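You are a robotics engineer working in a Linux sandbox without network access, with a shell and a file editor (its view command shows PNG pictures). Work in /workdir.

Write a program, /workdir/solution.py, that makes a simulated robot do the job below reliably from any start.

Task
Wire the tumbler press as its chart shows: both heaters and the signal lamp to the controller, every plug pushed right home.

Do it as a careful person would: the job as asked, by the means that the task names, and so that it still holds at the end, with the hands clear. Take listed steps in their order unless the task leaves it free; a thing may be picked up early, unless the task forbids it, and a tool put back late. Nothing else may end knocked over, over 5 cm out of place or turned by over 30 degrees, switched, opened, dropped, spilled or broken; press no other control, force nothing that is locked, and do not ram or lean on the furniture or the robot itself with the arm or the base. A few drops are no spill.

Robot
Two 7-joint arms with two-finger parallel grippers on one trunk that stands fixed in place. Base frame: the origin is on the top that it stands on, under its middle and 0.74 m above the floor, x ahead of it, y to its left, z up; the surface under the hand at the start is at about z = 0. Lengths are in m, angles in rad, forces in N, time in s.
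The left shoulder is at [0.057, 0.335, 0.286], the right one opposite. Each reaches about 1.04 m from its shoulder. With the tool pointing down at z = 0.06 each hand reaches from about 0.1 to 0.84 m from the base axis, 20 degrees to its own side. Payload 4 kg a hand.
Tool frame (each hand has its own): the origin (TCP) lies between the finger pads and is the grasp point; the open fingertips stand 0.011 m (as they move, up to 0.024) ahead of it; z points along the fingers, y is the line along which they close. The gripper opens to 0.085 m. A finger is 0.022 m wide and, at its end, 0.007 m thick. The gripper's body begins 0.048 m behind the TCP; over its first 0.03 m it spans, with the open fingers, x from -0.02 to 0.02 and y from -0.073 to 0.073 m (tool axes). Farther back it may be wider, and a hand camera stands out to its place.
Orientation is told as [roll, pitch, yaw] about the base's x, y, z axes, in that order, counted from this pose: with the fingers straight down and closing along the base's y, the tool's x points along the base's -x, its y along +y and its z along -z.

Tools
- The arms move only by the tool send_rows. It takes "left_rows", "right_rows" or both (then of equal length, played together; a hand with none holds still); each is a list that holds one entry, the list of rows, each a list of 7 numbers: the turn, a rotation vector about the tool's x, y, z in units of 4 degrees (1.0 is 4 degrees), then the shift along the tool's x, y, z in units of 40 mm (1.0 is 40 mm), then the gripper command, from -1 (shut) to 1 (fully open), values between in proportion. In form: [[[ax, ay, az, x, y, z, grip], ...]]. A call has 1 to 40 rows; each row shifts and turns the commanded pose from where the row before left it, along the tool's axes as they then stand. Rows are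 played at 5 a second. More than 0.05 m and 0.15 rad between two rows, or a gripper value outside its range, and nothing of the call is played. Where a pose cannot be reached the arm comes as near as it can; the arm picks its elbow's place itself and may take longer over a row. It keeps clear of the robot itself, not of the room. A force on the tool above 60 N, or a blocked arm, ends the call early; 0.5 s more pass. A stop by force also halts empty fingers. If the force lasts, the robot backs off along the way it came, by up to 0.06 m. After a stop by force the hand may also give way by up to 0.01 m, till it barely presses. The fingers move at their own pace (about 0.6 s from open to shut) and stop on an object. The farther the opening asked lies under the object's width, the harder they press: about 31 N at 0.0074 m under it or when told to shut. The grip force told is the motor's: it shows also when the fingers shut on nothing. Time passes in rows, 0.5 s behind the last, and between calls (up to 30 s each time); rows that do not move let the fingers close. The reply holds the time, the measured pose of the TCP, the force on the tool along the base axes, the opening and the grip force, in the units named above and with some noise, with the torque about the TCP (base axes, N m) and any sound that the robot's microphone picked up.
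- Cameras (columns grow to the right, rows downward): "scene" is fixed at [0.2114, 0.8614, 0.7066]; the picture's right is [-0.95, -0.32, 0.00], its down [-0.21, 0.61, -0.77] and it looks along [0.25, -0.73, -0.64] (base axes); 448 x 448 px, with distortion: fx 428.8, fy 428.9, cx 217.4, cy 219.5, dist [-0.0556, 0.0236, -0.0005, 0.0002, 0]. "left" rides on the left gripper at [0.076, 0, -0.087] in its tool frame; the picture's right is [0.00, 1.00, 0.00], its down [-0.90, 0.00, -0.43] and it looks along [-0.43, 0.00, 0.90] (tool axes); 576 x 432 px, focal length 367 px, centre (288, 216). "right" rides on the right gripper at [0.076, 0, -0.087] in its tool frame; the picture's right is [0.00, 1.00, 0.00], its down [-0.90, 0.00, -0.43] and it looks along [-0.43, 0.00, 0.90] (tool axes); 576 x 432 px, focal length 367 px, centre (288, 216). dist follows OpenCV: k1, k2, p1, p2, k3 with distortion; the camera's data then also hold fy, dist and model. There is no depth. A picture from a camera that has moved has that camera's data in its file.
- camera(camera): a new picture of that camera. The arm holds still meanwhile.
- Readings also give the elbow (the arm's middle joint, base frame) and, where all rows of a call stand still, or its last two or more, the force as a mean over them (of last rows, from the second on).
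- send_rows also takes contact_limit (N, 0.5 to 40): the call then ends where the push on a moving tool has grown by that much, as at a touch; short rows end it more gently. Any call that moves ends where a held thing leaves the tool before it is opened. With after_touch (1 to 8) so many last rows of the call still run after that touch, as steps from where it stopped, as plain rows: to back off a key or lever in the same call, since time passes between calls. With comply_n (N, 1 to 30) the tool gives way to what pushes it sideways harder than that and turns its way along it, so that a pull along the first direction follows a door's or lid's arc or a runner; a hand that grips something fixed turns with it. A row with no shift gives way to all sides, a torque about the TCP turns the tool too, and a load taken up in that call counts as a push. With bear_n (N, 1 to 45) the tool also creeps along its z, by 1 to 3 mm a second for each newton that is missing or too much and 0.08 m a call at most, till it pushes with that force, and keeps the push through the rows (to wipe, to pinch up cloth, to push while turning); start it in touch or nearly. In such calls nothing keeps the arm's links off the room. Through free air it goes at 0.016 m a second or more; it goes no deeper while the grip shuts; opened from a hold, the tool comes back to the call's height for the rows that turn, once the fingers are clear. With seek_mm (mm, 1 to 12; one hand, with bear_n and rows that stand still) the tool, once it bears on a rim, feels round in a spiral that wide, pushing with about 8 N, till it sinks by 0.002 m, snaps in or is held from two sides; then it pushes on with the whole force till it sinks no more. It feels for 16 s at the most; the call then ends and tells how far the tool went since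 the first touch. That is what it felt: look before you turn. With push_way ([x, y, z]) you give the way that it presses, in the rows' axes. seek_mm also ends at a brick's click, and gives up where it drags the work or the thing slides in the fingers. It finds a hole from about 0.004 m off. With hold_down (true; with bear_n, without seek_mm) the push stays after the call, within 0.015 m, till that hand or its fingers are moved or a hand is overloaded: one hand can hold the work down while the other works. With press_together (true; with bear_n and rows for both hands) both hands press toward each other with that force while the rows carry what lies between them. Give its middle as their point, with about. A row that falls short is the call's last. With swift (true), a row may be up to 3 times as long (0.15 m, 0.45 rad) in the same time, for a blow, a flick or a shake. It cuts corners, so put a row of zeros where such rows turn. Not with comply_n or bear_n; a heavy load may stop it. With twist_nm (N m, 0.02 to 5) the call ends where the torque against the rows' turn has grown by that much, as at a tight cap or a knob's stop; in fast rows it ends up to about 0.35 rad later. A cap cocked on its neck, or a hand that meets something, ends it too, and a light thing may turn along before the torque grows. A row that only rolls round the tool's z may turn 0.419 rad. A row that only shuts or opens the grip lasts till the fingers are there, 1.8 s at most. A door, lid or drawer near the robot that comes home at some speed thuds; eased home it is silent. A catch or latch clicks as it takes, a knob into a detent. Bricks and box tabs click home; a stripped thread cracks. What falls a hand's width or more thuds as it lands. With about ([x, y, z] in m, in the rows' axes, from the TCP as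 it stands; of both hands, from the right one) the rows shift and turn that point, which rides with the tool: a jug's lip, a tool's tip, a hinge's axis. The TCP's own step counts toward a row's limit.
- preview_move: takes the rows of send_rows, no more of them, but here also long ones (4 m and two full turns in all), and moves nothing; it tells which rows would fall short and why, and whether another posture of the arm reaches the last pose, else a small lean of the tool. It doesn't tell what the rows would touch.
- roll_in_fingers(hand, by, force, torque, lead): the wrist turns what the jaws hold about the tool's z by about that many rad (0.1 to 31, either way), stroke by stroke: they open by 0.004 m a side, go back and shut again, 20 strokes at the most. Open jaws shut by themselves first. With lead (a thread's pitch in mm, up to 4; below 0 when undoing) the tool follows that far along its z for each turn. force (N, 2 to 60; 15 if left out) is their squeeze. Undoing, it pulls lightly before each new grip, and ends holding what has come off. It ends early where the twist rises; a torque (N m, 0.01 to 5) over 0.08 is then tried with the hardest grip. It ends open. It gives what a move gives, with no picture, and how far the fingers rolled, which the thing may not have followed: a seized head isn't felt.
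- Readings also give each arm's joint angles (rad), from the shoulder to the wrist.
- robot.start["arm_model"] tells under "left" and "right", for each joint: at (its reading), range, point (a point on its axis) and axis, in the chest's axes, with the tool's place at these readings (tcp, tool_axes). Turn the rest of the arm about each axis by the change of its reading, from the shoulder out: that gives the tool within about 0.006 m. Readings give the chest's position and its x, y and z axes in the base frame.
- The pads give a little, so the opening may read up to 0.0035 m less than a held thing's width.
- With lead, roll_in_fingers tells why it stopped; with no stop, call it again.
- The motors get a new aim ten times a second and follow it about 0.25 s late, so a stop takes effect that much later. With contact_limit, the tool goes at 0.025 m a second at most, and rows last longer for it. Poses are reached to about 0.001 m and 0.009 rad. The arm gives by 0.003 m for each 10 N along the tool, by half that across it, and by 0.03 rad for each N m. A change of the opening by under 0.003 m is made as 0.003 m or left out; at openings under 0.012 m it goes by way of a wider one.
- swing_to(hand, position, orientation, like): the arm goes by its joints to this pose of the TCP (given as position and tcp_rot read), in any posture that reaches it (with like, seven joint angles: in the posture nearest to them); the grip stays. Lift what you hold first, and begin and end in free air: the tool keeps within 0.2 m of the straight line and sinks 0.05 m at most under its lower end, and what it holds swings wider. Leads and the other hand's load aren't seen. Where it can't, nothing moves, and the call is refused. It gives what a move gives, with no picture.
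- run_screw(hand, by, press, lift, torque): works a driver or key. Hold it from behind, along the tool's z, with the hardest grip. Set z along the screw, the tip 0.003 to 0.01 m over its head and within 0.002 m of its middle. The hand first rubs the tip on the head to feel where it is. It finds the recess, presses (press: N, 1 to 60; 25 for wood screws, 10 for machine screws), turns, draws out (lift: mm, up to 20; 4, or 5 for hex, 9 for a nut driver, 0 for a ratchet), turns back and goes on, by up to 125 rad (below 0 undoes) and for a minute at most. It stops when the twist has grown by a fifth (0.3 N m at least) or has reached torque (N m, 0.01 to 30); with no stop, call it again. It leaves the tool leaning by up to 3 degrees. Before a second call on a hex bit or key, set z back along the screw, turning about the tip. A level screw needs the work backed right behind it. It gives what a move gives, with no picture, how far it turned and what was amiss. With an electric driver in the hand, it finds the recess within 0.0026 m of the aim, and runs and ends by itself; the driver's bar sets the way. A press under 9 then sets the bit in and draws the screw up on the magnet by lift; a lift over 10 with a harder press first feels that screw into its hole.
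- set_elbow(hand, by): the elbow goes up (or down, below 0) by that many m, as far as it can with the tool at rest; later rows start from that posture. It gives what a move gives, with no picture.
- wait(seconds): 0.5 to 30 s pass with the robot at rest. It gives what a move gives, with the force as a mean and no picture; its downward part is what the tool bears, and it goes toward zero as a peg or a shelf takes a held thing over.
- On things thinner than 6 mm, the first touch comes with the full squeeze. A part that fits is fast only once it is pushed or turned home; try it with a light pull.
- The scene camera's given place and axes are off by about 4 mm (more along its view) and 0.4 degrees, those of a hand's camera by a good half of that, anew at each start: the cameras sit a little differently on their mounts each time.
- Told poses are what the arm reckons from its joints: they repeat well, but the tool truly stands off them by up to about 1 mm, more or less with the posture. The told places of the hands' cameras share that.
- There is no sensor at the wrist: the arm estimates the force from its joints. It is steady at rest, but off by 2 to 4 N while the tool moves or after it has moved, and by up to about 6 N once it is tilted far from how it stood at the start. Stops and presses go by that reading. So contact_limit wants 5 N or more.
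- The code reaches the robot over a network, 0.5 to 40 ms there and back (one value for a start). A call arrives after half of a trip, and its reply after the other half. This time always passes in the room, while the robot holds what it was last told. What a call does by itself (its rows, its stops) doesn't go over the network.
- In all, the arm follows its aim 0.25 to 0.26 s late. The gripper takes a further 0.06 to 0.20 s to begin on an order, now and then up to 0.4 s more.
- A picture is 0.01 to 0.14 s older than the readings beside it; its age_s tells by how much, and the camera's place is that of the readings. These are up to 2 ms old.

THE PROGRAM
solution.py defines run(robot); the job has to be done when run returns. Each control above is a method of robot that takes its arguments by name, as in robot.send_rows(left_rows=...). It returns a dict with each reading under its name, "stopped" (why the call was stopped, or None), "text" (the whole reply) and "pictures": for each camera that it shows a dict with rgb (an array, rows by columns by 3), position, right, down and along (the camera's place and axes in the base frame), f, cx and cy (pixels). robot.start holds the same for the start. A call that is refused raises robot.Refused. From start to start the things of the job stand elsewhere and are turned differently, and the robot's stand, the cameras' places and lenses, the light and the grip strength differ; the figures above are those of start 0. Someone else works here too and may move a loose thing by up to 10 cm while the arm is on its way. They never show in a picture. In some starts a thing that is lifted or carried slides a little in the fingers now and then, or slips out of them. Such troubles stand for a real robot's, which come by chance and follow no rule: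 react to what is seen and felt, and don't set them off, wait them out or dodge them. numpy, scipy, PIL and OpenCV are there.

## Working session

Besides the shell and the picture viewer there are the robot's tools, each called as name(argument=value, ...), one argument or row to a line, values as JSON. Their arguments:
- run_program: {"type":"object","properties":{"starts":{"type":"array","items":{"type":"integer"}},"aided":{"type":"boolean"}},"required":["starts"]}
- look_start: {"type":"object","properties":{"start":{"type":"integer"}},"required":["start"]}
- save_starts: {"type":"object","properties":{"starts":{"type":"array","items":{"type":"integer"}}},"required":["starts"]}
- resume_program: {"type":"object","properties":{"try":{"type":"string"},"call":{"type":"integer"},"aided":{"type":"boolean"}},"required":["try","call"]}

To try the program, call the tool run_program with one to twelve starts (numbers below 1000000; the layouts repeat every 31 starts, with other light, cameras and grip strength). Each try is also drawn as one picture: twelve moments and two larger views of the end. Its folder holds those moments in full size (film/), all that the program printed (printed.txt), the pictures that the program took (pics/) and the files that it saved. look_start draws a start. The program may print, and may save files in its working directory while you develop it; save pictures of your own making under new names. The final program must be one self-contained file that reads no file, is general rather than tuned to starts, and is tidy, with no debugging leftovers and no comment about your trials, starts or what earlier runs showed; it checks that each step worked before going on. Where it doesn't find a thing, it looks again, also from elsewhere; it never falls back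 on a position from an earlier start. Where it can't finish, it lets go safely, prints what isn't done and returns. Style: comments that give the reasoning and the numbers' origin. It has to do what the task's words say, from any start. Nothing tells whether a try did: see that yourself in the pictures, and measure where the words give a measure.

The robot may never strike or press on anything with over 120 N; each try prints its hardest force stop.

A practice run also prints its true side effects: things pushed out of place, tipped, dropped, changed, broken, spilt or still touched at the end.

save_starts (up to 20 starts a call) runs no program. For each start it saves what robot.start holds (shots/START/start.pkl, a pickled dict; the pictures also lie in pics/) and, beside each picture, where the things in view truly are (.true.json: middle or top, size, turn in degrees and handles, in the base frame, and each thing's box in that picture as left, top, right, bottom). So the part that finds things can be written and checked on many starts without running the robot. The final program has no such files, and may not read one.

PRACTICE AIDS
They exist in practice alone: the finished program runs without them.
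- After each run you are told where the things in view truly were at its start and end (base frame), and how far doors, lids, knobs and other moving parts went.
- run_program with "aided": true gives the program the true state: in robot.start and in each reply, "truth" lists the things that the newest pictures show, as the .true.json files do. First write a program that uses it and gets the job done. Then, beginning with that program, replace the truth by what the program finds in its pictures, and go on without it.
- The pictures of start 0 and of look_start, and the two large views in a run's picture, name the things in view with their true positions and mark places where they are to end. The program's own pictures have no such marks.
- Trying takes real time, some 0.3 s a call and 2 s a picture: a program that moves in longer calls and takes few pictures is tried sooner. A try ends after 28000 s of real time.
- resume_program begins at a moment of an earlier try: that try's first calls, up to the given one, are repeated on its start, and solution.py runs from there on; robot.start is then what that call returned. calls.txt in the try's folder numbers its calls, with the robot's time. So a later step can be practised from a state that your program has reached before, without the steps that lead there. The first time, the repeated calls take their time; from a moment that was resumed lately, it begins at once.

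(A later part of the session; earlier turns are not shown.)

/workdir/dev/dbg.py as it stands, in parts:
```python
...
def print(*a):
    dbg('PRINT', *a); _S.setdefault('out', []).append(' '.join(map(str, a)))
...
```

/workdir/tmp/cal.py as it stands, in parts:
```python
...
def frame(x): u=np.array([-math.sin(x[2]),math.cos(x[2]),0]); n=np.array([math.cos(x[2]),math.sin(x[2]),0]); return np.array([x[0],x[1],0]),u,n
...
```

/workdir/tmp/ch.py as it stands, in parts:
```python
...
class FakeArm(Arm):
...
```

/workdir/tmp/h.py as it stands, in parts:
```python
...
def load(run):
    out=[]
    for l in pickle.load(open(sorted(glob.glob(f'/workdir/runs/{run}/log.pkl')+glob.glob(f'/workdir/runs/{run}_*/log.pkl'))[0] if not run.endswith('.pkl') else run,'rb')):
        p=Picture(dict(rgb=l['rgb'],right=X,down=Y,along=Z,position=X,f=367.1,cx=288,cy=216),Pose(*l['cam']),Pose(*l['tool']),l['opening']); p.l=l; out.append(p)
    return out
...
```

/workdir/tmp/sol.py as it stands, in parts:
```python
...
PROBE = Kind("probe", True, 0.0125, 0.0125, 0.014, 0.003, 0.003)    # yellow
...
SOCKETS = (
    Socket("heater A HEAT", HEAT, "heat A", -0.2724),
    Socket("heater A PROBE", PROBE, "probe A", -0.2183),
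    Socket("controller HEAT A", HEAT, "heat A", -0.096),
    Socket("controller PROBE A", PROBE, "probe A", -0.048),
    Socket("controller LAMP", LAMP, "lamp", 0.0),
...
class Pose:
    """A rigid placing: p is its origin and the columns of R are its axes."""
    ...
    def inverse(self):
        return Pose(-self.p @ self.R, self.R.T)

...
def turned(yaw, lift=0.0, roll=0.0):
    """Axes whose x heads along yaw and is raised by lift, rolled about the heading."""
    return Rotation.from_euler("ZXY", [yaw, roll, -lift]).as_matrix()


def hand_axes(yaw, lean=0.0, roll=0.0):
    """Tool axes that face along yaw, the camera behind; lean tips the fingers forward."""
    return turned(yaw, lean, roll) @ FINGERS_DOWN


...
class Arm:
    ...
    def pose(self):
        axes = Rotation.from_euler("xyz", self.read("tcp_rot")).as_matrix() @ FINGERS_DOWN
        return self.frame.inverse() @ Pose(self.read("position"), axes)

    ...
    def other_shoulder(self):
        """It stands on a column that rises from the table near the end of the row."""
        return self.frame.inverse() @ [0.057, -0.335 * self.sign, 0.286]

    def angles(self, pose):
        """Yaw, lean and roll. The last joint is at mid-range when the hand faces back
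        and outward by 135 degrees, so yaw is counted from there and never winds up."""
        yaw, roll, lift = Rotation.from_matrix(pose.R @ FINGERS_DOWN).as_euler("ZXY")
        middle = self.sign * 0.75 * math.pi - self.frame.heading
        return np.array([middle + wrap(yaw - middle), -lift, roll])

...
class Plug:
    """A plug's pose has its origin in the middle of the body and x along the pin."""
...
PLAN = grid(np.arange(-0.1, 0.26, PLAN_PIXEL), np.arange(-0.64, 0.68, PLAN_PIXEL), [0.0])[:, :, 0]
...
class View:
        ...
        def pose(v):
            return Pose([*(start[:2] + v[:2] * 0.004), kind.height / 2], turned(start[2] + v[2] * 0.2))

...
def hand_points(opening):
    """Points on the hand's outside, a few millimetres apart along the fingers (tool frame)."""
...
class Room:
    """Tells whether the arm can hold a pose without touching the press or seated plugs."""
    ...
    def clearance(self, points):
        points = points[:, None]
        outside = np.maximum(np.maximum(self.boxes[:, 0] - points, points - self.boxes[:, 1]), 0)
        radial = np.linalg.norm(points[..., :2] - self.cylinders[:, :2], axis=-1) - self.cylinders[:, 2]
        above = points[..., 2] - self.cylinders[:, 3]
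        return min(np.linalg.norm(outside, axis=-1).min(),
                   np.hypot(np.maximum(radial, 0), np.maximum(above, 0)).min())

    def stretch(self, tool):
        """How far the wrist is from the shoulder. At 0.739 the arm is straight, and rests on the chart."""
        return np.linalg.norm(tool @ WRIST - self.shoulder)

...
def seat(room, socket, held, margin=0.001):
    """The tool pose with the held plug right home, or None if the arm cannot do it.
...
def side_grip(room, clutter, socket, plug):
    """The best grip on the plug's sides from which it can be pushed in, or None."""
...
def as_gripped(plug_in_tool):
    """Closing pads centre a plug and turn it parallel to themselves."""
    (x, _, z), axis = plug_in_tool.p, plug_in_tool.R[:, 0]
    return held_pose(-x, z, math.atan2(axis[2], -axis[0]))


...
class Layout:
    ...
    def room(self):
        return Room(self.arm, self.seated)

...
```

```bash
cd /workdir; cat src/p7_job.py; cat dev/dbg.py; cat dev/build.sh
```

```text
# ---------------------------------------------------------------------------
# The job
# ---------------------------------------------------------------------------

TRAVEL_LEVEL = 0.11     # with the TCP this high, the fingertips pass over seated plugs
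ASTRIDE = 0.03          # the opening with which the fingers come down round a seated plug's cable
SNAG = 10               # a carried plug is let be at this force: the reading is off by up to 6 N


class Job:
    """The steps that bring the plugs into their sockets."""

    def __init__(self, arm):
        self.arm = arm
        self.layout = Layout(arm)
        self.home = set()       # seated plugs that were heard to snap in, or felt to be home
        self.gone_over = False  # all plugs have been pressed again since the last one was moved
        self.held = None        # the pose, in the tool frame, of the plug in the fingers

    def travel(self, goal):
        self.arm.go(*self.layout.room.route(goal, TRAVEL_LEVEL))
        self.arm.lift_elbow()

    def view(self):
        return View(self.arm.picture(), self.arm.other_shoulder, self.layout.seated)

    def survey(self):
        """Look over the table and the sockets. If a plug is missing, look again from farther out."""
        arm, layout = self.arm, self.layout
        # The hand keeps 0.165 from the axis of the other arm's column.
        column = arm.other_shoulder[1]
        low, high = (max(-0.33, column + 0.165), 0.39) if column < 0 else (-0.33, min(0.39, column - 0.165))
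        looks = []
        for x, z, lean, count in ((0.11, 0.35, -0.3, 4), (0.21, 0.3, -0.05, 5)):
            for y in np.linspace(low, high, count)[::-1 if arm.pose.p[1] > 0.03 else 1]:
                tool = arm.viewpoint((x, y, z), math.pi, lean)
                if layout.room.allows(tool, FULLY_OPEN, 0.02):
                    self.travel(tool)
                    if arm.opening < FULLY_OPEN:        # open fingers hide the least
                        arm.grip(FULLY_OPEN)
                    view = self.view()
                    looks.append((view, [plug for kind in KINDS for plug in view.plugs(kind)]))
            layout.update(looks)
            if len(layout.loose) + len(layout.seated) == len(SOCKETS):
                break
        # A cable may hide a plug, so a bad look only calls for a check by touch.
        for socket in layout.seated:
            nearest = min((view for view, _ in looks[:4]), key=lambda view: abs(view.picture.camera.p[1] - socket.y))
            if layout.tries[socket, "rear"] < 3 and not nearest.looks_home(socket):
                self.home.discard(socket)

    # ----- moving plugs about

    def come_down(self, tool):
        """Lower the hand onto a pose from just above; returns how much too high it stopped."""
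        arm = self.arm
        arm.go(tool.shifted(0.022 * Z))
        arm.settle(tool.shifted(0.022 * Z), 0.0007)
        arm.move(tool, step=0.005, contact_limit=6)
        dbg("down", (arm.pose.p - tool.p) * 1000, arm.force)  # DEV
        return arm.pose.p[2] - tool.p[2]

    def pick_up(self, socket, grip):
        """Take the plug and lift it."""
        arm, layout = self.arm, self.layout
        expected = layout.loose[socket]
        covered = covering(layout.clutter(socket), expected)
        self.travel((expected.pose @ grip.tool).shifted(HOVER * Z))
        # A last look from close by: it is sharper, and someone may have moved a lead.
        view = self.view()
        plug = view.refind(expected)
        if plug is None:
            raise Trouble("the plug is not where it was seen")
        layout.loose[socket] = plug
        layout.cables.take_over(Cables([(view, list(layout.loose.values()))]), plug.pose.p)
        if covering(layout.clutter(socket), plug) > covered + 8:
            raise Trouble("a cable lies across the plug")
        tool = plug.pose @ grip.tool
        dbg("hover", plug.pose.p, round(math.degrees(plug.pose.heading)), round(plug.fit, 2), tnear(plug.pose.p), "angles", arm.angles(tool))  # DEV
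        if not layout.room.free(tool, grip.opening, 0.0005):
            raise Trouble("there is no room for the hand")
        if self.come_down(tool) > (0.005 if grip.by == "ends" else 0.0035):
            raise Trouble("a finger has come down on something")
        width = arm.grip(0)
        dbg("width", width, arm.read("finger_force"))  # DEV
        if abs(width - (BODY if grip.by == "ends" else plug.kind.width)) > 0.0012:
            raise Trouble(f"the fingers closed to {width * 1000:.1f} mm")
        held = arm.pose.inverse() @ plug.pose
        self.held = held.shifted(-held.p[1] * Y) if grip.by == "ends" else as_gripped(held)
        _S["extra"] = dict(kind=plug.kind.name, held=(self.held.p, self.held.R), ends=grip.by == "ends")  # DEV

    def carry(self, goal, level=0):
        """Move with a plug in the fingers; stop if its cable snags, and check that it is still there."""
        arm = self.arm
        width = arm.read("grip_width")
        stopped = arm.move(*self.layout.room.route(goal, level), step=0.02, contact_limit=SNAG)
        if stopped or arm.read("grip_width") < width - 0.003:
            raise Trouble(f"carrying ended early: {stopped or 'the plug has slipped out'}")
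        arm.lift_elbow()

    def lay_down(self, socket, opening):
        """Put the held plug on the table in a clear place and let go of it."""
        arm, layout = self.arm, self.layout
        tool = landing(layout.room, layout.clutter(socket), socket, arm.pose @ self.held, self.held,
                       opening, partner(socket) in layout.seated)
        if tool is None:
            raise Trouble("there is no clear place for the plug")
        dbg("landing", (tool @ self.held).p, round(math.degrees((tool @ self.held).heading)))  # DEV
        self.carry(tool.shifted(0.01 * Z), level=tool.p[2] + 0.035)
        arm.move(tool.shifted(-0.001 * Z), step=0.004, contact_limit=5)
        self.release(socket, opening)

    def release(self, socket, opening):
        """Open the fingers and lift them clear."""
        if self.held:
            self.layout.last_seen[socket] = self.arm.pose @ self.held
        self.arm.grip(opening)
        self.held = None
        self.arm.move(self.arm.pose.shifted(HOVER * Z), step=0.015)

    def drag(self, socket, grip):
        """Pinch the cable against the table, and pull so that the plug slides after it."""
        arm = self.arm
        self.travel(grip.tool.shifted(HOVER * Z))
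        if self.view().on_cable(socket.kind, grip.tool @ (FINGERTIP * Z)) < 0.5:
            raise Trouble("the cable is not where it was seen")
        if self.come_down(grip.tool.shifted(-0.003 * Z)) > 0.0055:
            raise Trouble("a finger has come down on something")
        width = arm.grip(0)
        dbg("pinch", grip.tool.p, grip.pull, width)  # DEV
        if width > socket.kind.cable + 0.002:
            raise Trouble(f"the fingers closed to {width * 1000:.1f} mm")
        lifted = arm.pose.shifted(0.007 * Z)
        stopped = arm.move(lifted, lifted.shifted(grip.pull), step=0.02, contact_limit=SNAG)
        self.layout.last_seen[socket] = self.layout.last_seen[socket].shifted(0.7 * (arm.pose.p - lifted.p))
        if stopped:
            raise Trouble(f"dragging ended early: {stopped}")
        self.release(socket, grip.opening)

    # ----- plugging in

    def feel(self, distance, limit):
        """Go toward the press until the force has grown by limit; returns how far."""
        arm, start = self.arm, self.arm.pose
        arm.move(start.shifted(-distance * X), step=0.002, contact_limit=limit)
        dbg("feel", limit, "went", round((start.p[0] - arm.pose.p[0]) * 1000, 1), bool(arm.readings["stopped"]), ((arm.pose.p - start.p) * 1000)[1:].round(1))  # DEV
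        return start.p[0] - arm.pose.p[0]

    def push(self, end):
        """Push firmly toward the press, till a snap is heard or the TCP has got to x = end.

        Under load the arm rides up and tips, which jams a pin. So the push grows in steps
        of about 4 N, each of which also brings the hand back onto its line; the line itself
        gives way to side forces beyond the 3 N that the reading may be off by. Plugs snap
        at 15 to 21 N.
        """
        arm = self.arm
        line, unloaded, aim = arm.pose, arm.force, arm.pose
        for _ in range(10):
            force = arm.force - unloaded
            if force[0] > (14 if arm.snapped or arm.pose.p[0] < end else 27):
                break
            excess = np.sign(force) * np.maximum(abs(force) - 3, 0)
            line = Pose([arm.pose.p[0] - 0.003, *(line.p + 0.0002 * excess)[1:]], line.R)
            step = arm.pose.inverse() @ line
            aim = aim @ step
            if arm.play([arm.row(step), arm.row()]):
                return
            _S.setdefault("push", []).append(f"{(arm.pose.p[0] - end) * 1000:.1f}:{arm.force[0]:.0f}" + "!" * ("snap" in arm.readings["text"]))  # DEV
        dbg("push", " ".join(_S.pop("push", [])), arm.force.round(1), (arm.pose.p[1:] * 1000).round(1))  # DEV
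        # The aim has run ahead of the hand, which would spring on when it opens.
        arm.play([arm.row(aim.inverse() @ arm.pose), arm.row()])

    def look_in_hand(self, kind):
        held = self.view().held(kind, self.held)
        if held is None:
            raise Trouble("the plug does not show in the fingers")
        self.held = held
        dbg("staged", (self.arm.pose @ held @ [(kind.pin - BOOT) / 2, 0, 0]), tnear((self.arm.pose @ held).p))  # DEV

    def seat_held(self, socket):
        tool = seat(self.layout.room, socket, self.held)
        # A plug whose axis is not 2.5 mm above the pads' lowest corner slips out under the push.
        bite = -(self.held.inverse() @ finger_sections(0)[0])[:, 2].min()
        if tool is None or bite < 0.0025:
            dbg("bad seat", tool is None, bite)  # DEV
            raise Trouble("the plug sits badly in the fingers")
        return tool

    def plug_in(self, socket):
        """Bring the held plug before its socket, find the hole and push it in."""
        arm, kind = self.arm, socket.kind
        # The plug is checked over the table, with the hand upright so that the arm reaches.
        stage = Pose(self.seat_held(socket).p + STAGE * X + 0.005 * Z, hand_axes(math.pi))
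        self.carry(stage, level=stage.p[2] + 0.017)
        # A socket takes a pin from 3 mm off. The plug's height in the fingers is least sure.
        for rise in (0, -0.003, 0.003):
            if rise:
                self.carry(before)
                self.carry(stage)
            self.look_in_hand(kind)
            tool = self.seat_held(socket)
            before = tool.shifted([kind.pin + 0.004, 0, rise])
            self.carry(before)
            arm.settle(before)
            arm.snapped = False
            # On the plate a harder push gets no farther; in the hole it gets on by millimetres.
            self.feel(0.014, 5)
            if self.feel(kind.pin + 0.008, 12) > 0.0018 or arm.snapped:
                break
        else:
            raise Trouble("the pin did not find its hole")
        self.push(tool.p[0] - 0.003)
        if arm.snapped:
            self.home.add(socket)
        else:
            # The plug has slid in the fingers. It may be let go if it is far enough in to stay.
            self.look_in_hand(kind)
            if (arm.pose @ self.held @ [BODY / 2 + kind.pin, 0, 0])[0] > -0.003:
                raise Trouble("the pin did not go in")
        self.layout.seated.add(socket)
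        self.release(socket, kind.width + SIDE_PLAY)

    def press_home(self, socket):
        """Push a plug by its rear face, the fingertips astride its boot. Unlike a grip on its
        sides this cannot slip, so where the hand stops tells how deep the plug is."""
        arm, layout, kind = self.arm, self.layout, socket.kind
        room = Room(arm, layout.seated - {socket})
        for lean in (0.05, 0.1, 0.18, 0.25, 0.32):
            # The pads' front edges are on the rear face, down to 2.5 mm under its middle.
            axes = hand_axes(0, lean)
            edge = axes @ [-0.011, 0, FINGERTIP]
            tool = seat(room, socket, Pose([-BODY / 2, 0, -0.0025] - edge, axes).inverse(), 0.007)
            if tool:
                break
        else:
            raise Trouble("the arm cannot get behind the plug")
        behind = tool.shifted((kind.pin + 0.002) * X)
        self.travel(behind.shifted(HOVER * Z))
        arm.move(behind, step=0.005, contact_limit=6)
        arm.settle(behind, 0.0007)
        arm.grip(0.009)
        arm.snapped = False
        self.feel(kind.pin + 0.008, 8)
        if arm.pose.p[0] < tool.p[0] - 0.004:
            layout.seated.remove(socket)
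            layout.tries[socket, "rear"] = 0
            raise Trouble("the plug has come out")
        self.push(tool.p[0] + 0.0003)
        dbg("pressed to", (arm.pose.p - tool.p) * 1000)  # DEV
        if not arm.snapped and arm.pose.p[0] > tool.p[0] + 0.0015:
            raise Trouble("the plug does not go right home")
        self.home.add(socket)
        self.release(socket, ASTRIDE)

    # ----- the whole

    def let_go(self, socket, opening):
        """After trouble: lay down what the fingers hold, and get the hand up and clear."""
        arm = self.arm
        if self.held and arm.grip(0) > 0.008:
            try:
                if arm.pose.p[2] > 0.045 and arm.pose.p[0] < 0.06:      # out of the socket first
                    self.carry(arm.pose.shifted(0.025 * X))
                return self.lay_down(socket, opening)
            except Trouble as trouble:
                print(f"{socket.name}: {trouble}")
                arm.move(arm.pose.shifted(-(arm.pose @ self.held).p[2] * Z), step=0.005, contact_limit=6)
        self.release(socket, opening)

    def attempt(self, socket, grip):
        """Take one step with a plug. However it goes, the hand ends empty and lifted."""
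        dbg("=====", tag(socket), grip.by, round(grip.cost, 1))  # DEV
        self.layout.tries[socket, grip.by] += 1
        try:
            self.arm.grip(grip.opening)
            if grip.by == "rear":
                self.press_home(socket)
            elif grip.by == "cable":
                self.drag(socket, grip)
            else:
                self.pick_up(socket, grip)
                if grip.by == "sides":
                    self.plug_in(socket)
                else:
                    self.lay_down(socket, grip.opening)
        except Trouble as trouble:
            print(f"{socket.name}: {trouble}")
            self.let_go(socket, grip.opening)

    def step(self):
        """Do what the last survey calls for; False if there is nothing more to be done."""
        layout = self.layout
        if not any(layout.tries[socket, "rear"] < 4 for socket in layout.seated - self.home):
            choice = layout.choose()
            if choice:
                self.attempt(*choice)
                self.gone_over = False
                return True
            if self.gone_over:
                return False
            # A tug on a cable can draw a plug out by 2 mm without a sound: press them all again.
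            self.gone_over = True
            self.home.clear()
        for socket in SOCKETS:
            if socket in layout.seated - self.home:
                self.attempt(socket, Grip("rear", None, ASTRIDE, 0))
        return True

    def work(self):
        for _ in range(60):
            try:
                self.survey()
                if not self.step():
                    return
            except Trouble as trouble:
                print(trouble)
                self.arm.move(self.arm.pose.shifted(HOVER * Z), step=0.01, contact_limit=SNAG)


def run(robot):
    home = set()
    try:
        job = Job(find_press(robot))
        home = job.home
        job.work()
    except Trouble as trouble:
        print(trouble)
    missing = [socket.name for socket in SOCKETS if socket not in home]
    print("Not done: " + ", ".join(missing) if missing else "All ten plugs are home.")


# ======== DEV ONLY ========
import pickle as _pk, builtins as _b, sys as _sys, traceback as _tb, time as _time
np.set_printoptions(precision=4, suppress=True, linewidth=200)
_LOG = []; _J = []; _S = dict(truth=None, arm=None, calls=0, t=0)
def dbg(*a):
    with open('dbg.txt', 'a') as f: _b.print(f"[{_S['calls']} t{_S['t']:.0f}]", *a, file=f)
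def print(*a):
    dbg('PRINT', *a); _S.setdefault('out', []).append(' '.join(map(str, a)))
def truth_plugs():
    a = _S['arm']; out = []
    for t in _S['truth'] or []:
        if t['name'].endswith('plug'):
            out.append((t['name'][:4], a.frame.inverse() @ np.array(t['centre']), round(math.degrees(wrap(math.radians(t['yaw'] + 90) - a.frame.heading))), t['tilt']))
    return out
def tnear(p):
    l = truth_plugs()
    return min(l, key=lambda t: np.linalg.norm(t[1] - p)) if l else None
class _Robot:
    def __init__(s, r): s._r = r; s.start = r.start; s.Refused = r.Refused; _S['truth'] = r.start.get('truth')
    def __getattr__(s, n):
        f = getattr(s._r, n)
        def g(**k):
            r = f(**k); _S['calls'] += 1; _S['t'] = r.get('time', _S['t'])
            if 'truth' in r: _S['truth'] = r['truth']
            if _S['arm'] is not None:
                a = _S['arm']
                if a.side + '_elbow' in r: _J.append((_S['calls'], n, r[a.side + '_joint angles'], a.frame.inverse() @ np.array(r[a.side + '_elbow']), a.frame.inverse() @ np.array(r[a.side + '_position']), r[a.side + '_tcp_rot'], np.array(r[a.side + '_force']) @ a.frame.R, r[a.side + '_grip_width'], a.shoulder))
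            if True:
                ex = [l for l in r['text'].split('\n') if l and not l.startswith(('left_', 'right_', 'time', 'chest', 'left joints', 'right joints'))]
                if n == 'camera': ex = [l for l in ex if 'heard' in l]
                ex = [l[:110] for l in ex if 'changed by as much' not in l and l != 'heard: snap' and not l.startswith('stops so far')]
                if ex: dbg('   >>', n, ex)
            return r
        return g
_picture = Arm.picture
def _pic(self):
    p = _picture(self); _S['arm'] = self
    fr = _sys._getframe(1); names = []
    while fr and len(names) < 3: names.append(fr.f_code.co_name); fr = fr.f_back
    _LOG.append(dict(name=names, call=_S['calls'], rgb=p.rgb, cam=(p.camera.p, p.camera.R), tool=(p.tool.p, p.tool.R), opening=p.opening,
                     frame=(self.frame.p, self.frame.R), side=self.side, truth=truth_plugs(), extra=dict(_S.get('extra', {})), seated=[s.name for s in _S['layout'].seated] if 'layout' in _S else []))
    return p
Arm.picture = _pic
_run = run
def run(robot):
    t0 = _time.process_time()
    try: _run(_Robot(robot))
    except Exception:
        dbg(_tb.format_exc()); _b.print(_tb.format_exc()[-700:])
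    _pk.dump(_LOG, open('log.pkl', 'wb')); _pk.dump(_J, open('joints.pkl', 'wb'))
    _b.print('\n'.join(_S.get('out', [])[-1:])[-200:], '| calls', _S['calls'], 't', _S['t'], 'cpu', round(_time.process_time() - t0))
def dbg_plugs(job, plugs):
    _S['layout'] = job
    out = []
    for s, p in job.loose.items():
        t = tnear(p.pose.p)
        out.append(f"{tag(s)}({p.pose.p[0]*1000:.0f},{p.pose.p[1]*1000:.0f},{math.degrees(p.pose.heading):.0f}|{p.fit:.2f})")
    extra = [f"{p.kind.name}({p.pose.p[0]*1000:.0f},{p.pose.p[1]*1000:.0f}|{p.fit:.2f})" for p in plugs if p not in job.loose.values()]
    dbg('plugs', ' '.join(out), 'EXTRA ' + ' '.join(extra) if extra else '', 'MISSING ' + str([s.name for s in SOCKETS if s not in job.loose and s not in job.seated]) if len(job.loose) + len(job.seated) < 10 else '')
def tag(s): return f"{s.lead[0]}{s.lead[-1]}{'+' if s.y > partner(s).y else '-'}"
#!/bin/bash
# dev/build.sh [extra files...]  -> solution.py with debug wrapper ; dev/build.sh final -> clean
cd /workdir
if [ "$1" = final ]; then cat $(ls src/p*.py | LC_ALL=C sort) | grep -v '# DEV$' > solution.py; else cat $(ls src/p*.py | LC_ALL=C sort) "$@" dev/dbg.py > solution.py; fi
cat $(ls src/p*.py | LC_ALL=C sort) | grep -v '# DEV$' > tmp/sol.py
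python3 -m py_compile solution.py && wc -l solution.py
```

```bash
cd /workdir; dev/d 025_start22 260 | awk -F'[][ ]' '$2>=305 && $2<=540' | head -90
```

```text
[316 t534] plugs hA-(60,-335,-138|0.93) pA-(128,-347,-104|0.90) pB+(145,353,104|0.92) lp+(180,285,68|0.94) 
[316 t534] options pB+S1/9.5 pA-S0/9.6 hA-S1/9.9 lp+T4/11.0 lp+E6/13.0
[316 t534] ===== pB+ sides 1.0
[319 t543] refind 0.88
[319 t543] hover [0.1448 0.3526 0.0063] 104 0.92 ('prob', ([0.1445, 0.3552, 0.007]), 104, 90) angles [-4.4697 0.25 0.]
[321 t546] down [0.034 0.1585 -0.1909] [0.1409 -1.6971 -0.6]
[322 t547] width 0.0128 28.2
[322 t547] PRINT heater B PROBE: there is no free way for the hand
[323 t550] landing [0.142 0.3566 0.0062] 104
[336 t571] plugs hA-(60,-335,-138|0.94) pA-(128,-346,-104|0.89) pB+(141,357,104|0.92) lp+(180,284,68|0.94) 
[336 t571] options lp+S1/8.0 pA-S0/9.6 hA-S1/9.9 pB+S4/12.1
[336 t571] ===== lp+ sides 1.0
[339 t580] refind 0.83
[339 t580] hover [0.179 0.2837 0.006] 71 0.94 ('lamp', ([0.1799, 0.2845, 0.006]), 71, 90) angles [-5.0517 0.1 0.]
[341 t583] down [-0.6958 -0.1239 0.0192] [0.5656 -0.1416 0.2]
[342 t584] width 0.018 28.1
[344 t592] in hand [-0.4 0.4 -1.] 99
[344 t592] staged [0.101 0.1951 0.0497] ('lamp', ([0.1007, 0.1954, 0.049]), 180, 84)
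[349 t601] feel 5 went 5.3 True [0.2 -0.4]
[350 t602] feel 12 went 2.9 True [-0.1 0.3]
[355 t607] push 8.0:6 7.8:10 7.6:15 3.4:14! 3.3:19 [18.5 -1.7 -6.1] [194.4 64.]
[367 t623] plugs hA-(60,-335,-138|0.93) pA-(128,-346,-104|0.89) pB+(141,357,104|0.93) 
[367 t623] options pA-S0/9.6 hA-S1/9.9 pB+S2/11.1
[367 t623] ===== pA- sides 0.0
[370 t631] refind 0.91
[370 t631] hover [0.1279 -0.3467 0.0063] -104 0.89 ('prob', ([0.1267, -0.3498, 0.007]), -104, 90) angles [-1.8168 0.1 0.]
[372 t634] down [-0.6658 -0.0388 -0.2808] [0.3538 0.7777 -1.4]
[373 t635] width 0.0128 28.2
[375 t644] in hand [-0.3 -0.1 0.1] 141
[375 t644] staged [0.0985 -0.2146 0.0483] ('prob', ([0.0977, -0.2147, 0.049]), -178, 85)
[381 t654] feel 5 went 7.6 True [0. -1.8]
[382 t656] feel 12 went 5.6 True [0.1 0.3]
[388 t661] push 7.8:6 7.6:10 7.4:13 3.0:12! 3.0:16 2.7:20 [19.6 -1.8 -2.6] [-214.7 64.3]
[400 t677] plugs hA-(60,-335,-138|0.92) pB+(141,357,104|0.92) 
[400 t677] options hA-S0/8.9 pB+S2/11.1
[400 t677] ===== hA- sides 0.0
[403 t686] refind 0.92
[403 t686] hover [0.0607 -0.3347 0.0077] -138 0.92 ('heat', ([0.0602, -0.3356, 0.008]), -138, 90) angles [-2.413 0.1 0.]
[405 t689] down [0.5336 0.629 -0.4808] [-0.4241 0.4244 -0.1]
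[406 t690] width 0.0156 27.8
[408 t696] in hand [0.4 0.2 0.6] 126
[408 t696] staged [0.0996 -0.2757 0.0494] ('heat', ([0.0998, -0.2762, 0.049]), -176, 85)
[410 t702] feel 5 went 7.3 True [0.1 0.6]
[411 t704] feel 12 went 2.2 True [0.4 0.]
[416 t709] push 7.4:7 7.3:12 6.9:16 3.0:15! 2.9:21 [20.9 -2.8 -4.9] [-278.2 62.7]
[428 t724] plugs pB+(141,357,104|0.93) 
[428 t724] options pB+S2/11.1
[428 t724] ===== pB+ sides 2.5
[431 t733] refind 0.87
[431 t733] hover [0.1413 0.3563 0.0063] 104 0.93 ('prob', ([0.1403, 0.3595, 0.007]), 104, 90) angles [-4.4683 0.25 0.]
[433 t736] down [0.2976 0.2372 -0.4909] [-0.7778 -0.0705 0.2]
[434 t738] width 0.0128 27.9
[434 t738] PRINT heater B PROBE: there is no free way for the hand
[435 t740] landing [0.142 0.3604 0.0062] 104
[448 t762] plugs pB+(141,361,104|0.93) 
[448 t762] options pB+C4/13.1 pB+S5/13.7 pB+E5/13.7
[448 t762] ===== pB+ cable 4.4
[453 t774] down [-0.5882 -0.7746 3.4] [0.8482 -0.9902 1.1]
[454 t775] pinch [0.1523 0.3162 0.0235] [0.0324 -0.0235 0.] 0.002
[466 t794] plugs pB+(183,338,97|0.97) 
[466 t794] options pB+S5/13.5 pB+E5/13.5 pB+C7/15.5
[466 t794] ===== pB+ sides 5.0
[469 t804] refind 0.87
[469 t804] hover [0.183 0.3381 0.0063] 97 0.97 ('prob', ([0.1827, 0.3411, 0.007]), 97, 90) angles [-4.5827 0.25 0.]
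[475 t810] down [-0.5174 -0.2031 -0.6909] [1.6262 -0.354 -0.5]
[476 t812] width 0.0128 27.6
[476 t812] PRINT heater B PROBE: there is no free way for the hand
[477 t815] landing [0.182 0.342 0.0063] 98
[490 t836] plugs pB+(181,342,98|0.96) 
[490 t836] options pB+E5/13.6 pB+C7/15.6 pB+S8/16.1
[490 t836] ===== pB+ ends 5.0
[493 t845] refind 0.98
[493 t845] hover [0.1821 0.3417 0.0063] 98 0.96 ('prob', ([0.1813, 0.3453, 0.006]), 98, 90) angles [-2.9944 0.1 0.]
[495 t848] down [0.6067 0.6818 0.806] [0.0707 -0.0707 0.8]
[496 t850] width 0.028 27.2
[496 t850] landing [0.182 0.3471 0.0062] 98
[498 t854] >> set_elbow ['right hand out of reach, approached as far as the arm can: row 1']
[510 t870] plugs pB+(183,347,98|0.96) 
[510 t870] options pB+C7/15.7 pB+S8/16.3 pB+E8/16.3
[510 t870] ===== pB+ cable 7.0
[515 t882] down [0.0084 -0.0866 3.6] [-1.2027 -2.0503 4.9]
[516 t884] pinch [0.1887 0.3018 0.0235] [0.0235 -0.0324 0.] 0.002
[528 t903] plugs pB+(215,315,90|0.96) 
[528 t903] options pB+S8/15.8 pB+E8/15.8 pB+C10/18.0
[528 t903] ===== pB+ sides 7.5
[531 t912] refind 0.87
[531 t912] hover [0.2155 0.3147 0.0063] 91 0.96 ('prob', ([0.216 , 0.3177, 0.007]), 91, 90) angles [-4.703 0.25 0.]
[535 t918] down [0.2613 0.1893 1.3091] [0.1414 -0. -0.8]
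[536 t920] width 0.0128 28.1
[536 t920] PRINT heater B PROBE: there is no free way for the hand
```

```bash
cd /workdir; cat tmp/v.py; cat tmp/endv.py; cat tmp/ch.py; cat tmp/ed3.py; cat src/p2_press.py | sed -n 150,209p
```

```text
from h import *
# usage: v.py run cols scale call call ...
P=load(sys.argv[1]); ims=[]
for c in map(int,sys.argv[4:]):
    p=min(P,key=lambda p:abs(p.l['call']-c)); im=p.rgb[...,::-1].copy(); cv2.putText(im,f"{p.l['call']} {p.l['name'][1]}",(3,18),0,0.7,(0,160,0),2); ims.append(im)
mont(ims,'/workdir/tmp/m.png',int(sys.argv[2]),float(sys.argv[3]))
# endv.py RUN... : last survey views, cropped, with truth in press frame
import pickle,sys,glob,numpy as np,cv2
np.set_printoptions(precision=1,suppress=True,linewidth=200)
rows=[]
for r in sys.argv[1:]:
    L=pickle.load(open(f'/workdir/runs/{r}/log.pkl','rb'))
    ims=[l['rgb'] for l in L[-4:]]
    rows.append(np.hstack([cv2.resize(i[40:340],None,fx=0.8,fy=0.8,interpolation=cv2.INTER_AREA) for i in ims]))
cv2.imwrite('m.png',np.vstack(rows)[...,::-1])
from tr import *
import sol
class FakeArm(Arm):
    def __init__(s,p):
        super().__init__(None,p.l['side'],{}); s.frame=Pose(*p.l['frame']); s._p=p.tool
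    pose=property(lambda s:s._p)
def tag(s): return f"{s.lead[0]}{s.lead[-1]}{'+' if s.y > partner(s).y else '-'}"
def layout(ps,L=None):
    seated,looks,plugs,C=analyse(ps); L=L or Layout(FakeArm(ps[0])); L.seated=seated; L.update(looks); return L
if __name__=='__main__':
    src=open('/workdir/src/p6_job.py').read(); sol.dbg=print; sol.tag=tag; sol.dbg_plugs=lambda *a:0; exec(src,sol.__dict__); Layout=sol.Layout
    ims=[]
    for a in sys.argv[1:]:
        r,*n=a.split(':'); S=surveys(r)
        for i in map(int,n or [0]):
            L=layout(S[i]); t0=time.time(); print(a,end=' '); ch=L.choose(); 
            im=mosaic(S[i]); 
            if ch:
                s,g=ch; cv2.circle(im,cell(L.courses[s][0]),20,(0,255,0),2)
                if g.by=='cable': a0=g.tool@(FINGERTIP*Z); cv2.arrowedLine(im,cell(a0),cell(a0+g.pull),(255,0,0),2)
                if g.by=='sides': cv2.polylines(im,[np.int32(plan_cells(bow(s,L.courses[s][-1])))],False,(255,0,255),1)
            im=crop(im).copy(); cv2.putText(im,f"{r} {S[i][0].l['call']} {ch and g.by} {time.time()-t0:.1f}s",(3,270),0,0.7,(0,120,0),2); ims.append(im)
    mont(ims,'/workdir/tmp/m.png',2,0.68)
import re
def rep(f,a,b,n=1):
    s=open('/workdir/src/'+f).read(); assert s.count(a)>=1,(f,a); assert n==0 or s.count(a)==n,(f,a,s.count(a)); open('/workdir/src/'+f,'w').write(s.replace(a,b))
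        outline = ((close_up.project(points, mount(v)) - pixels) * normals).sum(1)
        return np.r_[outline, v[:6] / 0.01]     # a weak pull toward the told mount

    first = least_squares(lambda v: np.r_[mount_misfit(v), v[3:] / 0.004], np.zeros(6),
                          loss="soft_l1").x
    arm.mount = mount(first)
    pictures = []
    for place, turn, lean in SOCKET_VIEWS:
        arm.go(arm.viewpoint(place, math.pi + turn, lean))
        pictures.append(arm.picture())
    shift = line_up_sockets(pictures)
    seen = [(picture, socket, see_socket(picture, shift.inverse() @ picture.camera, socket))
            for picture in pictures for socket in SOCKETS]
    seen = [sighting for sighting in seen if sighting[2] is not None]
    if len({socket for _, socket, _ in seen}) < 7:
        return False

    def press(v):
        return shift @ Pose([v[6], v[7], 0], turned(v[8]))

    def socket_misfit(v):
        return np.concatenate([
            picture.project(press(v) @ [0, socket.y, SOCKET_Z], picture.tool @ mount(v)) - pixel
            for picture, socket, pixel in seen])

    best = least_squares(lambda v: np.r_[mount_misfit(v), 0.5 * socket_misfit(v)],
                         np.r_[first, 0, 0, 0], x_scale=0.001, loss="soft_l1", f_scale=0.3).x
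    arm.mount, arm.frame = mount(best), arm.frame @ press(best)
    return np.median(abs(socket_misfit(best))) < 1.0


def find_press(robot):
    """Look for the press, park the arm that is not needed and return the other."""
    readings = dict(robot.start)
    arms = [Arm(robot, side, readings) for side in ("left", "right")]
    pictures = [Picture(data) for data in robot.start["pictures"].values()]
    for ahead, aside, lean in ((0.36, 0.2, -0.2), (0.45, 0.3, -0.1), (0.3, 0.2, -0.4)):
        for arm in arms:
            arm.go(Pose([*arm.pose.p[:2], 0.42], arm.pose.R),
                   Pose([ahead, aside * arm.sign, 0.42], hand_axes(0, lean)))
        pictures += [arm.picture() for arm in arms]
        frame = rough_press(pictures)
        if frame:
            break
    else:
        raise Trouble("the press is nowhere to be seen")
    # Only the arm on the side away from which the sockets face can turn its hand to them.
    idle, arm = arms if frame.heading > 0 else arms[::-1]
    idle.go(Pose([0.3, 0.6 * idle.sign, 0.42], hand_axes(0.6 * idle.sign)),
            Pose([0.0, 0.72 * idle.sign, 0.36], hand_axes(1.5 * idle.sign)))
    arm.frame = frame
    for _ in range(3):
        arm.swing(Pose([0.12, 0, 0.4], hand_axes(math.pi, -0.2)))
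        if measure_press(arm):
            return arm
        pictures.append(Picture(robot.camera(camera="scene")["pictures"]["scene"]))
        arm.go(Pose([0.15, 0, 0.42], hand_axes(math.pi, 0.2)))
        pictures.append(Picture(robot.camera(camera=arm.side)["pictures"][arm.side]))
        arm.frame = rough_press(pictures) or frame
    raise Trouble("the sockets could not be measured")
```

```bash
cd /workdir/tmp; cat > r22.py <<'E'
from ch import *
P=load('025_start22'); p=P[-1]
a=FakeArm(p); print('shoulder',a.shoulder,'other',a.other_shoulder,'heading',a.frame.heading)
s=SOCKETS[-1]; room=Room(a,set(SOCKETS)-{s})
plug=Plug(PROBE,Pose([0.1448,0.3526,0.0063],turned(math.radians(104))))
g=side_grip(room,np.zeros(PLAN.shape[:2]),s,plug); tool=plug.pose@g.tool; print(tool.p,a.angles(tool))
held=as_gripped(g.tool.inverse()); st=seat(room,s,held); print('seat',st.p,a.angles(st),room.clearance(st@hand_points(0.0125)))
for x in (0.02,0.04,0.06,0.085):
  for R in (hand_axes(math.pi),st.R):
    stage=Pose(st.p+x*X+0.005*Z,R); pts=stage@hand_points(0.013)
    print(x,room.clearance(pts),room.stretch(stage),pts[np.argmin(np.linalg.norm(pts[:,:2]-a.other_shoulder[:2],axis=1))])
E
python3 r22.py; cat /workdir/runs/025_start22/printed.txt | head; ls /workdir/runs/025_start22
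```

```text
shoulder [-0.3915 -0.0024  0.286 ] other [0.0824 0.4712 0.286 ] heading 0.7856915147572909
[0.1467 0.345  0.0268] [-4.468  0.25   0.   ]
seat [0.0218 0.3589 0.0652] [-3.1416  0.25   -0.17  ] 0.005341963361182905
0.02 0.0 0.5720622123954968 [0.0613 0.4241 0.1402]
0.02 0.0028485798115555766 0.6025201025382347 [0.078  0.4125 0.1434]
0.04 0.0 0.5873580933273918 [0.0813 0.4241 0.1402]
0.04 0.0035925369666992973 0.6195422810460958 [0.0791 0.4117 0.1481]
0.06 0.0 0.6029294193714115 [0.0818 0.4241 0.1402]
0.06 0.004358639256136963 0.6367376241788403 [0.0802 0.4109 0.1529]
0.085 0.0 0.6227494106191476 [0.0873 0.4241 0.1402]
0.085 0.008515952926102112 0.658454635564446 [0.1052 0.4109 0.1529]
Not done: heater B PROBE | calls 833 t 1389.7 cpu 179
calls.txt
dbg.txt
film
film.png
joints.pkl
log.pkl
pics
printed.txt
solution.py
```

```bash
cd /workdir; dev/d 025_start24 230 | grep -v "feel\|staged\|in hand\|down \[" | head -100
```

```text
[26 t42] plugs hA-(56,-378,-97|0.96) hA+(95,-6,79|0.98) hB-(28,129,-90|0.99) hB+(29,501,90|1.01) pA-(24,-416,-90|0.98) pA+(24,-43,89|0.96) pB-(102,104,-104|0.96) pB+(173,466,81|0.99) lp-(110,-189,-93|0.99) lp+(110,182,99|0.98) 
[26 t42] options hA+T3/4.3 hA+E5/6.3 pA+E5/6.5 hB-E5/7.2 hA+C6/7.3 lp+T4/7.5 lp+C5/8.6 hB-C6/8.7 pA+C7/9.0 lp+E6/9.5 hB+S0/9.7 lp-C5/10.5 pB+S0/15.0 pB-S1/20.4 lp-S0/24.0 pA-S0/27.7 hA-S0/29.7
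[26 t42] ===== hA+ tips 3.0
[29 t51] refind 0.93
[29 t51] hover [0.0941 -0.0065 0.0077] 79 0.98 ('heat', ([0.094 , -0.0066, 0.008]), 79, 90) angles [-4.913 0.1 0.]
[32 t55] width 0.0159 28.0
[32 t55] landing [0.07 -0.0425 0.0077] 101
[45 t78] plugs hA-(53,-406,-94|0.98) hA+(71,-43,101|0.98) hB-(28,128,-91|0.98) hB+(30,501,90|1.01) pA-(23,-416,-90|0.98) pA+(24,-44,90|0.95) pB-(102,104,-104|0.97) pB+(174,466,80|1.01) lp-(110,-189,-92|0.99) lp+(110,182,99|1.00) 
[45 t78] options pA+E5/6.5 hB-E5/7.2 lp+T4/7.5 lp-T3/8.3 hB-C6/8.7 lp+C5/8.7 pA+C7/9.0 lp+E6/9.5 hB+S0/9.8 lp-E5/10.3 lp-C6/10.9 pB+S0/15.0 pB-S1/20.4 pA-S0/27.6 hA-S0/28.4 hA+S0/35.1
[45 t78] ===== pA+ ends 5.0
[48 t86] refind 1.0
[48 t86] hover [0.0238 -0.0445 0.0063] 90 0.95 ('prob', ([0.024 , -0.0413, 0.006]), 90, 90) angles [-3.1336 0.1 0.]
[51 t90] width 0.0278 27.4
[51 t90] landing [0.134 -0.048 0.0062] 90
[64 t115] plugs hA-(53,-407,-94|0.96) hA+(71,-43,101|0.97) hB-(28,128,-90|0.97) hB+(29,501,90|1.01) pA-(22,-401,-106|0.97) pA+(133,-46,75|0.97) pB-(102,104,-103|0.98) pB+(174,466,80|1.00) lp-(110,-189,-93|0.92) lp+(110,182,99|0.99
[64 t115] options hB-E5/7.2 lp+T4/7.5 lp+C5/8.6 hB-C6/8.7 lp+E6/9.5 hB+S0/9.8 lp-C6/11.0 pA-S0/11.6 pB+S0/15.0 pB-S1/20.4 lp-T16/21.3 lp-E18/23.3 hA+S1/24.5 hA-S1/29.4 pA+S0/29.6
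[64 t115] ===== hB- ends 5.0
[67 t122] refind 1.0
[67 t122] hover [0.0279 0.1283 0.0077] -91 0.97 ('heat', ([0.0275, 0.1277, 0.008]), -90, 90) angles [-3.152 0.1 0.]
[70 t126] width 0.0281 27.3
[70 t126] landing [0.07 0.1246 0.0077] -91
[83 t148] plugs hA-(53,-406,-94|0.97) hA+(71,-43,101|0.98) hB-(71,125,-90|0.99) hB+(29,492,99|1.01) pA-(22,-401,-105|0.97) pA+(133,-46,75|0.98) pB-(102,104,-104|0.97) pB+(174,466,80|1.02) lp-(110,-189,-92|0.92) lp+(110,183,100|1.0
[83 t148] options lp+T4/7.5 lp+C5/8.6 pB-S1/9.4 lp+E6/9.5 lp-C6/11.0 pA-S0/11.6 hB-S0/12.6 hB+S0/13.4 pB+S0/16.3 lp-T16/21.3 lp-E18/23.3 hA+S1/24.5 hA-S1/29.5 pA+S0/29.6
[83 t148] ===== lp+ tips 4.0
[86 t156] refind 0.75
[86 t156] PRINT lamp SIGNAL: a cable lies across the plug
[97 t173] plugs hA-(53,-406,-94|0.97) hA+(71,-43,101|0.98) hB-(71,125,-90|0.98) hB+(28,492,99|1.01) pA-(22,-401,-105|0.97) pA+(133,-46,75|0.98) pB-(102,104,-104|0.98) pB+(174,466,80|1.01) lp-(110,-189,-92|0.93) lp+(110,183,100|1.0
[97 t173] options lp+C5/8.7 pB-S1/9.3 lp+E6/9.5 lp+T6/10.0 lp-C6/11.0 pA-S0/11.6 hB-S0/12.6 hB+S0/13.4 pB+S0/16.3 lp-T16/21.3 lp-E18/23.3 hA+S1/24.5 hA-S1/29.4 pA+S0/29.5
[97 t173] ===== lp+ cable 5.2
[103 t186] pinch [0.13 0.0918 0.0235] [0.0856 -0.0278 0.] 0.003
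[115 t207] plugs hA-(53,-406,-93|0.97) hA+(71,-43,101|0.98) hB-(71,124,-90|0.99) hB+(29,492,99|1.00) pA-(23,-401,-106|0.97) pA+(151,-51,59|1.04) pB-(154,82,-123|1.00) pB+(172,438,100|1.00) lp-(110,-188,-96|0.96) lp+(179,152,110|1.
[115 t207] options hB-S0/3.4 pB-S1/8.2 hB+S0/8.4 lp+E6/9.6 lp+T6/10.1 lp+C7/11.1 pA-S0/11.4 lp-C8/13.5 pA+S0/13.8 pB+S0/15.1 lp-T16/21.3 lp-E18/23.3 hA+S1/24.5 hA-S1/29.5
[115 t207] ===== hB- sides 0.0
[118 t215] refind 0.92
[118 t215] hover [0.0704 0.1244 0.0077] -90 0.99 ('heat', ([0.07 , 0.1235, 0.008]), -90, 90) angles [-1.575 0.1 0.]
[121 t220] width 0.0155 28.0
[135 t242] push 7.2:5 7.2:9 6.7:14 3.0:13! 2.9:17 [16.5 1.7 -3.1] [47.8 63.]
[147 t259] plugs hA-(53,-406,-94|0.98) hA+(71,-43,101|0.97) hB+(154,301,118|1.01) pA-(23,-401,-105|0.96) pA+(151,-51,59|1.04) pB-(152,79,-106|0.77) pB+(172,438,100|1.00) lp-(110,-188,-96|0.93) lp+(163,153,112|0.90) 
[147 t259] options hB+S0/7.3 pB-C6/8.8 lp+E6/9.5 lp+T6/10.0 lp+C7/11.0 pA-S0/11.4 lp-C8/12.8 pA+S0/13.9 pB+S0/20.1 pB-E18/20.4 lp-T16/21.3 lp-E18/23.3 hA+S1/24.7 pB-S13/24.8 hA-S1/29.4
[147 t259] ===== hB+ sides 0.0
[150 t268] refind 0.92
[150 t268] hover [0.1533 0.3006 0.0077] 119 1.01 ('heat', ([0.1534, 0.3002, 0.008]), 119, 90) angles [-4.2131 0.1 0.]
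[155 t274] width 0.0159 27.5
[166 t293] push 7.2:5 7.2:9 6.8:13 2.7:13! 2.6:16 [16.3 3.7 -2.8] [302. 62.1]
[178 t309] plugs hA-(53,-406,-94|0.97) hA+(71,-43,101|0.98) pA-(23,-401,-105|0.98) pA+(151,-51,58|1.05) pB-(152,78,-106|0.99) pB+(172,438,100|1.00) lp-(110,-188,-96|0.94) lp+(161,154,112|1.00) 
[178 t309] options pB-S1/8.3 pA-S0/11.4 lp-C8/13.1 pA+S0/13.8 pB+S0/15.1 lp-T16/21.2 lp-E18/23.2 hA+S1/24.5 lp+S1/27.0 hA-S1/29.5
[178 t309] ===== pB- sides 1.0
[181 t317] refind 0.91
[181 t317] hover [0.1515 0.0779 0.0063] -107 0.99 ('prob', ([0.1499, 0.0747, 0.007]), -107, 90) angles [-1.8607 0.1 0.]
[184 t321] width 0.0129 28.0
[197 t342] push 7.2:7 7.0:12 6.5:17 2.6:16! [16.1 1.5 -3.9] [96. 64.1]
[209 t359] plugs hA-(53,-406,-94|0.97) hA+(71,-43,101|0.96) pA-(22,-401,-105|0.97) pA+(150,-51,59|0.98) pB+(177,382,88|1.00) lp-(110,-189,-96|0.95) lp+(115,174,102|0.99) 
[209 t359] options lp+E6/9.4 lp+T6/9.9 lp+C7/10.7 pB+S1/10.9 lp-C6/11.0 pA-S0/11.5 lp-T16/21.3 lp-E18/23.3 hA+S1/24.7 hA-S1/29.4 pA+S0/29.8
[209 t359] ===== lp+ ends 6.0
[212 t367] refind 0.67
[212 t367] hover [0.1138 0.1717 0.006] 100 0.99 ('lamp', ([0.1145, 0.1723, 0.007]), 103, 85) angles [-2.9687 0.1 0.]
[218 t374] width 0.0281 26.9
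[218 t374] landing [0.174 0.1845 0.006] 100
[231 t396] plugs hA-(54,-406,-93|0.97) hA+(70,-42,101|0.97) pA-(23,-401,-105|0.97) pA+(150,-50,59|1.03) pB+(176,379,87|0.99) lp-(113,-176,-105|0.91) lp+(177,186,96|1.02) 
[231 t396] options pA+T3/6.0 pA+C5/7.6 hA+S1/8.5 pA-S0/9.0 pB+S0/9.5 pA+E8/10.5 lp-C6/10.9 lp-T16/21.0 hA-S1/22.7 lp-E18/23.0 lp+S0/24.9
[231 t396] ===== pA+ tips 3.0
[234 t406] refind 0.92
[234 t406] hover [0.15 -0.0505 0.0063] 60 1.03 ('prob', ([0.1512, -0.0484, 0.007]), 59, 90) angles [-5.2437 0.1 0.]
[238 t411] width 0.0129 27.1
[238 t411] landing [0.174 -0.0464 0.0062] 60
[252 t436] plugs hA-(53,-407,-94|0.98) hA+(71,-43,101|0.97) pA-(25,-385,-107|0.96) pA+(173,-46,60|0.99) pB+(176,379,86|1.00) lp-(112,-176,-107|0.56) lp+(177,185,96|1.02) 
[252 t436] options lp+S0/4.4 pB+S0/9.5 pA-S1/10.1 hA+S1/10.4 lp-C5/10.5 pA+S1/14.1 lp-T15/20.0 lp-E17/22.0 hA-S1/22.7
[252 t436] ===== lp+ sides 0.0
[255 t444] refind 0.77
[255 t444] PRINT lamp SIGNAL: a cable lies across the plug
[266 t461] plugs hA-(53,-407,-94|0.97) hA+(71,-43,101|0.97) pA-(25,-385,-108|0.95) pA+(174,-46,60|0.99) pB+(176,379,86|1.00) lp-(112,-176,-107|0.58) lp+(177,186,97|1.02) 
[266 t461] options lp+S2/6.9 pB+S0/9.5 pA-S1/10.1 lp-C5/10.4 hA+S1/10.5 pA+S1/14.2 lp-T15/20.0 lp-E17/22.0 hA-S1/22.7
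[266 t461] ===== lp+ sides 2.5
[269 t470] refind 0.77
[269 t470] PRINT lamp SIGNAL: a cable lies across the plug
[280 t487] plugs hA-(54,-406,-94|0.96) hA+(71,-42,101|0.98) pA-(26,-385,-107|0.94) pA+(174,-45,60|0.99) pB+(176,379,87|1.00) lp-(112,-176,-108|0.57) lp+(177,185,97|1.04) 
[280 t487] options lp+S5/9.4 pB+S0/9.5 pA-S1/10.0 lp-C5/10.4 hA+S1/10.5 lp+C7/11.3 lp+E8/11.9 pA+S1/14.1 lp-T15/20.0 lp-E17/22.0 hA-S1/22.7
[280 t487] ===== lp+ sides 5.0
[283 t495] refind 0.78
[283 t495] PRINT lamp SIGNAL: a cable lies across the plug
[294 t512] plugs hA-(54,-406,-94|0.97) hA+(71,-42,101|0.97) pA-(26,-385,-107|0.97) pA+(174,-46,60|0.99) pB+(176,379,87|0.99) lp-(112,-176,-107|0.56) lp+(177,186,96|1.04) 
[294 t512] options pB+S0/9.5 pA-S1/10.1 lp-C5/10.4 hA+S1/10.6 lp+C7/11.4 lp+S8/11.9 lp+E8/11.9 pA+S1/14.1 lp-T15/20.0 lp-E17/22.0 hA-S1/22.7
[294 t512] ===== pB+ sides 0.0
[297 t522] refind 0.9
[297 t522] hover [0.1755 0.3796 0.0063] 87 0.99 ('prob', ([0.1761, 0.3823, 0.007]), 87, 90) angles [-4.77 0.18 0.]
[301 t527] width 0.0129 27.5
[311 t546] push 7.1:7 6.9:10 6.8:15 2.6:14! 2.4:20 [20.2 2.3 -5.4] [365.4 64.7]
[323 t562] plugs hA-(53,-407,-94|0.97) hA+(70,-42,101|0.98) pA-(25,-385,-108|0.95) pA+(173,-45,59|0.98) lp-(112,-176,-107|0.57) lp+(177,185,97|1.04) 
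[323 t562] options pA-S0/9.0 lp-C5/10.4 hA+S1/10.4 lp+C7/11.3 lp+S8/11.9 lp+E8/11.9 pA+S0/13.1 lp-T15/20.0 lp-E17/22.0 hA-S1/22.7
[323 t562] ===== pA- sides 0.0
[326 t570] refind 0.92
[326 t570] hover [0.025 -0.3848 0.0063] -107 0.95 ('prob', ([0.0239, -0.3877, 0.007]), -107, 90) angles [-1.8737 0.1 0.]
[329 t575] width 0.0129 27.7
[343 t601] push 7.6:5 7.5:10 7.0:14 2.8:12! 2.7:16 [16.5 -3.3 -4.9] [-214.6 64.6]
[355 t618] plugs hA-(54,-407,-94|0.97) hA+(71,-42,101|0.97) pA+(189,-11,122|0.99) lp-(112,-176,-106|0.94) lp+(177,186,98|1.04) 
[355 t618] options lp-T3/8.0 hA+S1/8.1 lp-E5/10.0 lp-C5/10.2 lp+C7/11.3 lp+S8/11.9 lp+E8/11.9 hA-S1/22.7 pA+S0/25.7
[355 t618] ===== lp- tips 3.0
[358 t627] refind 0.78
[358 t627] hover [0.112 -0.1757 0.006] -108 0.94 ('lamp', ([0.1109, -0.1763, 0.006]), -108, 90) angles [-1.8783 0.1 0.]
[361 t631] width 0.0181 27.8
```

```bash
cd /workdir/tmp; python3 v.py 025_start24 3 0.8 86 255 269 283 538 589
```

```text
(no output)
```

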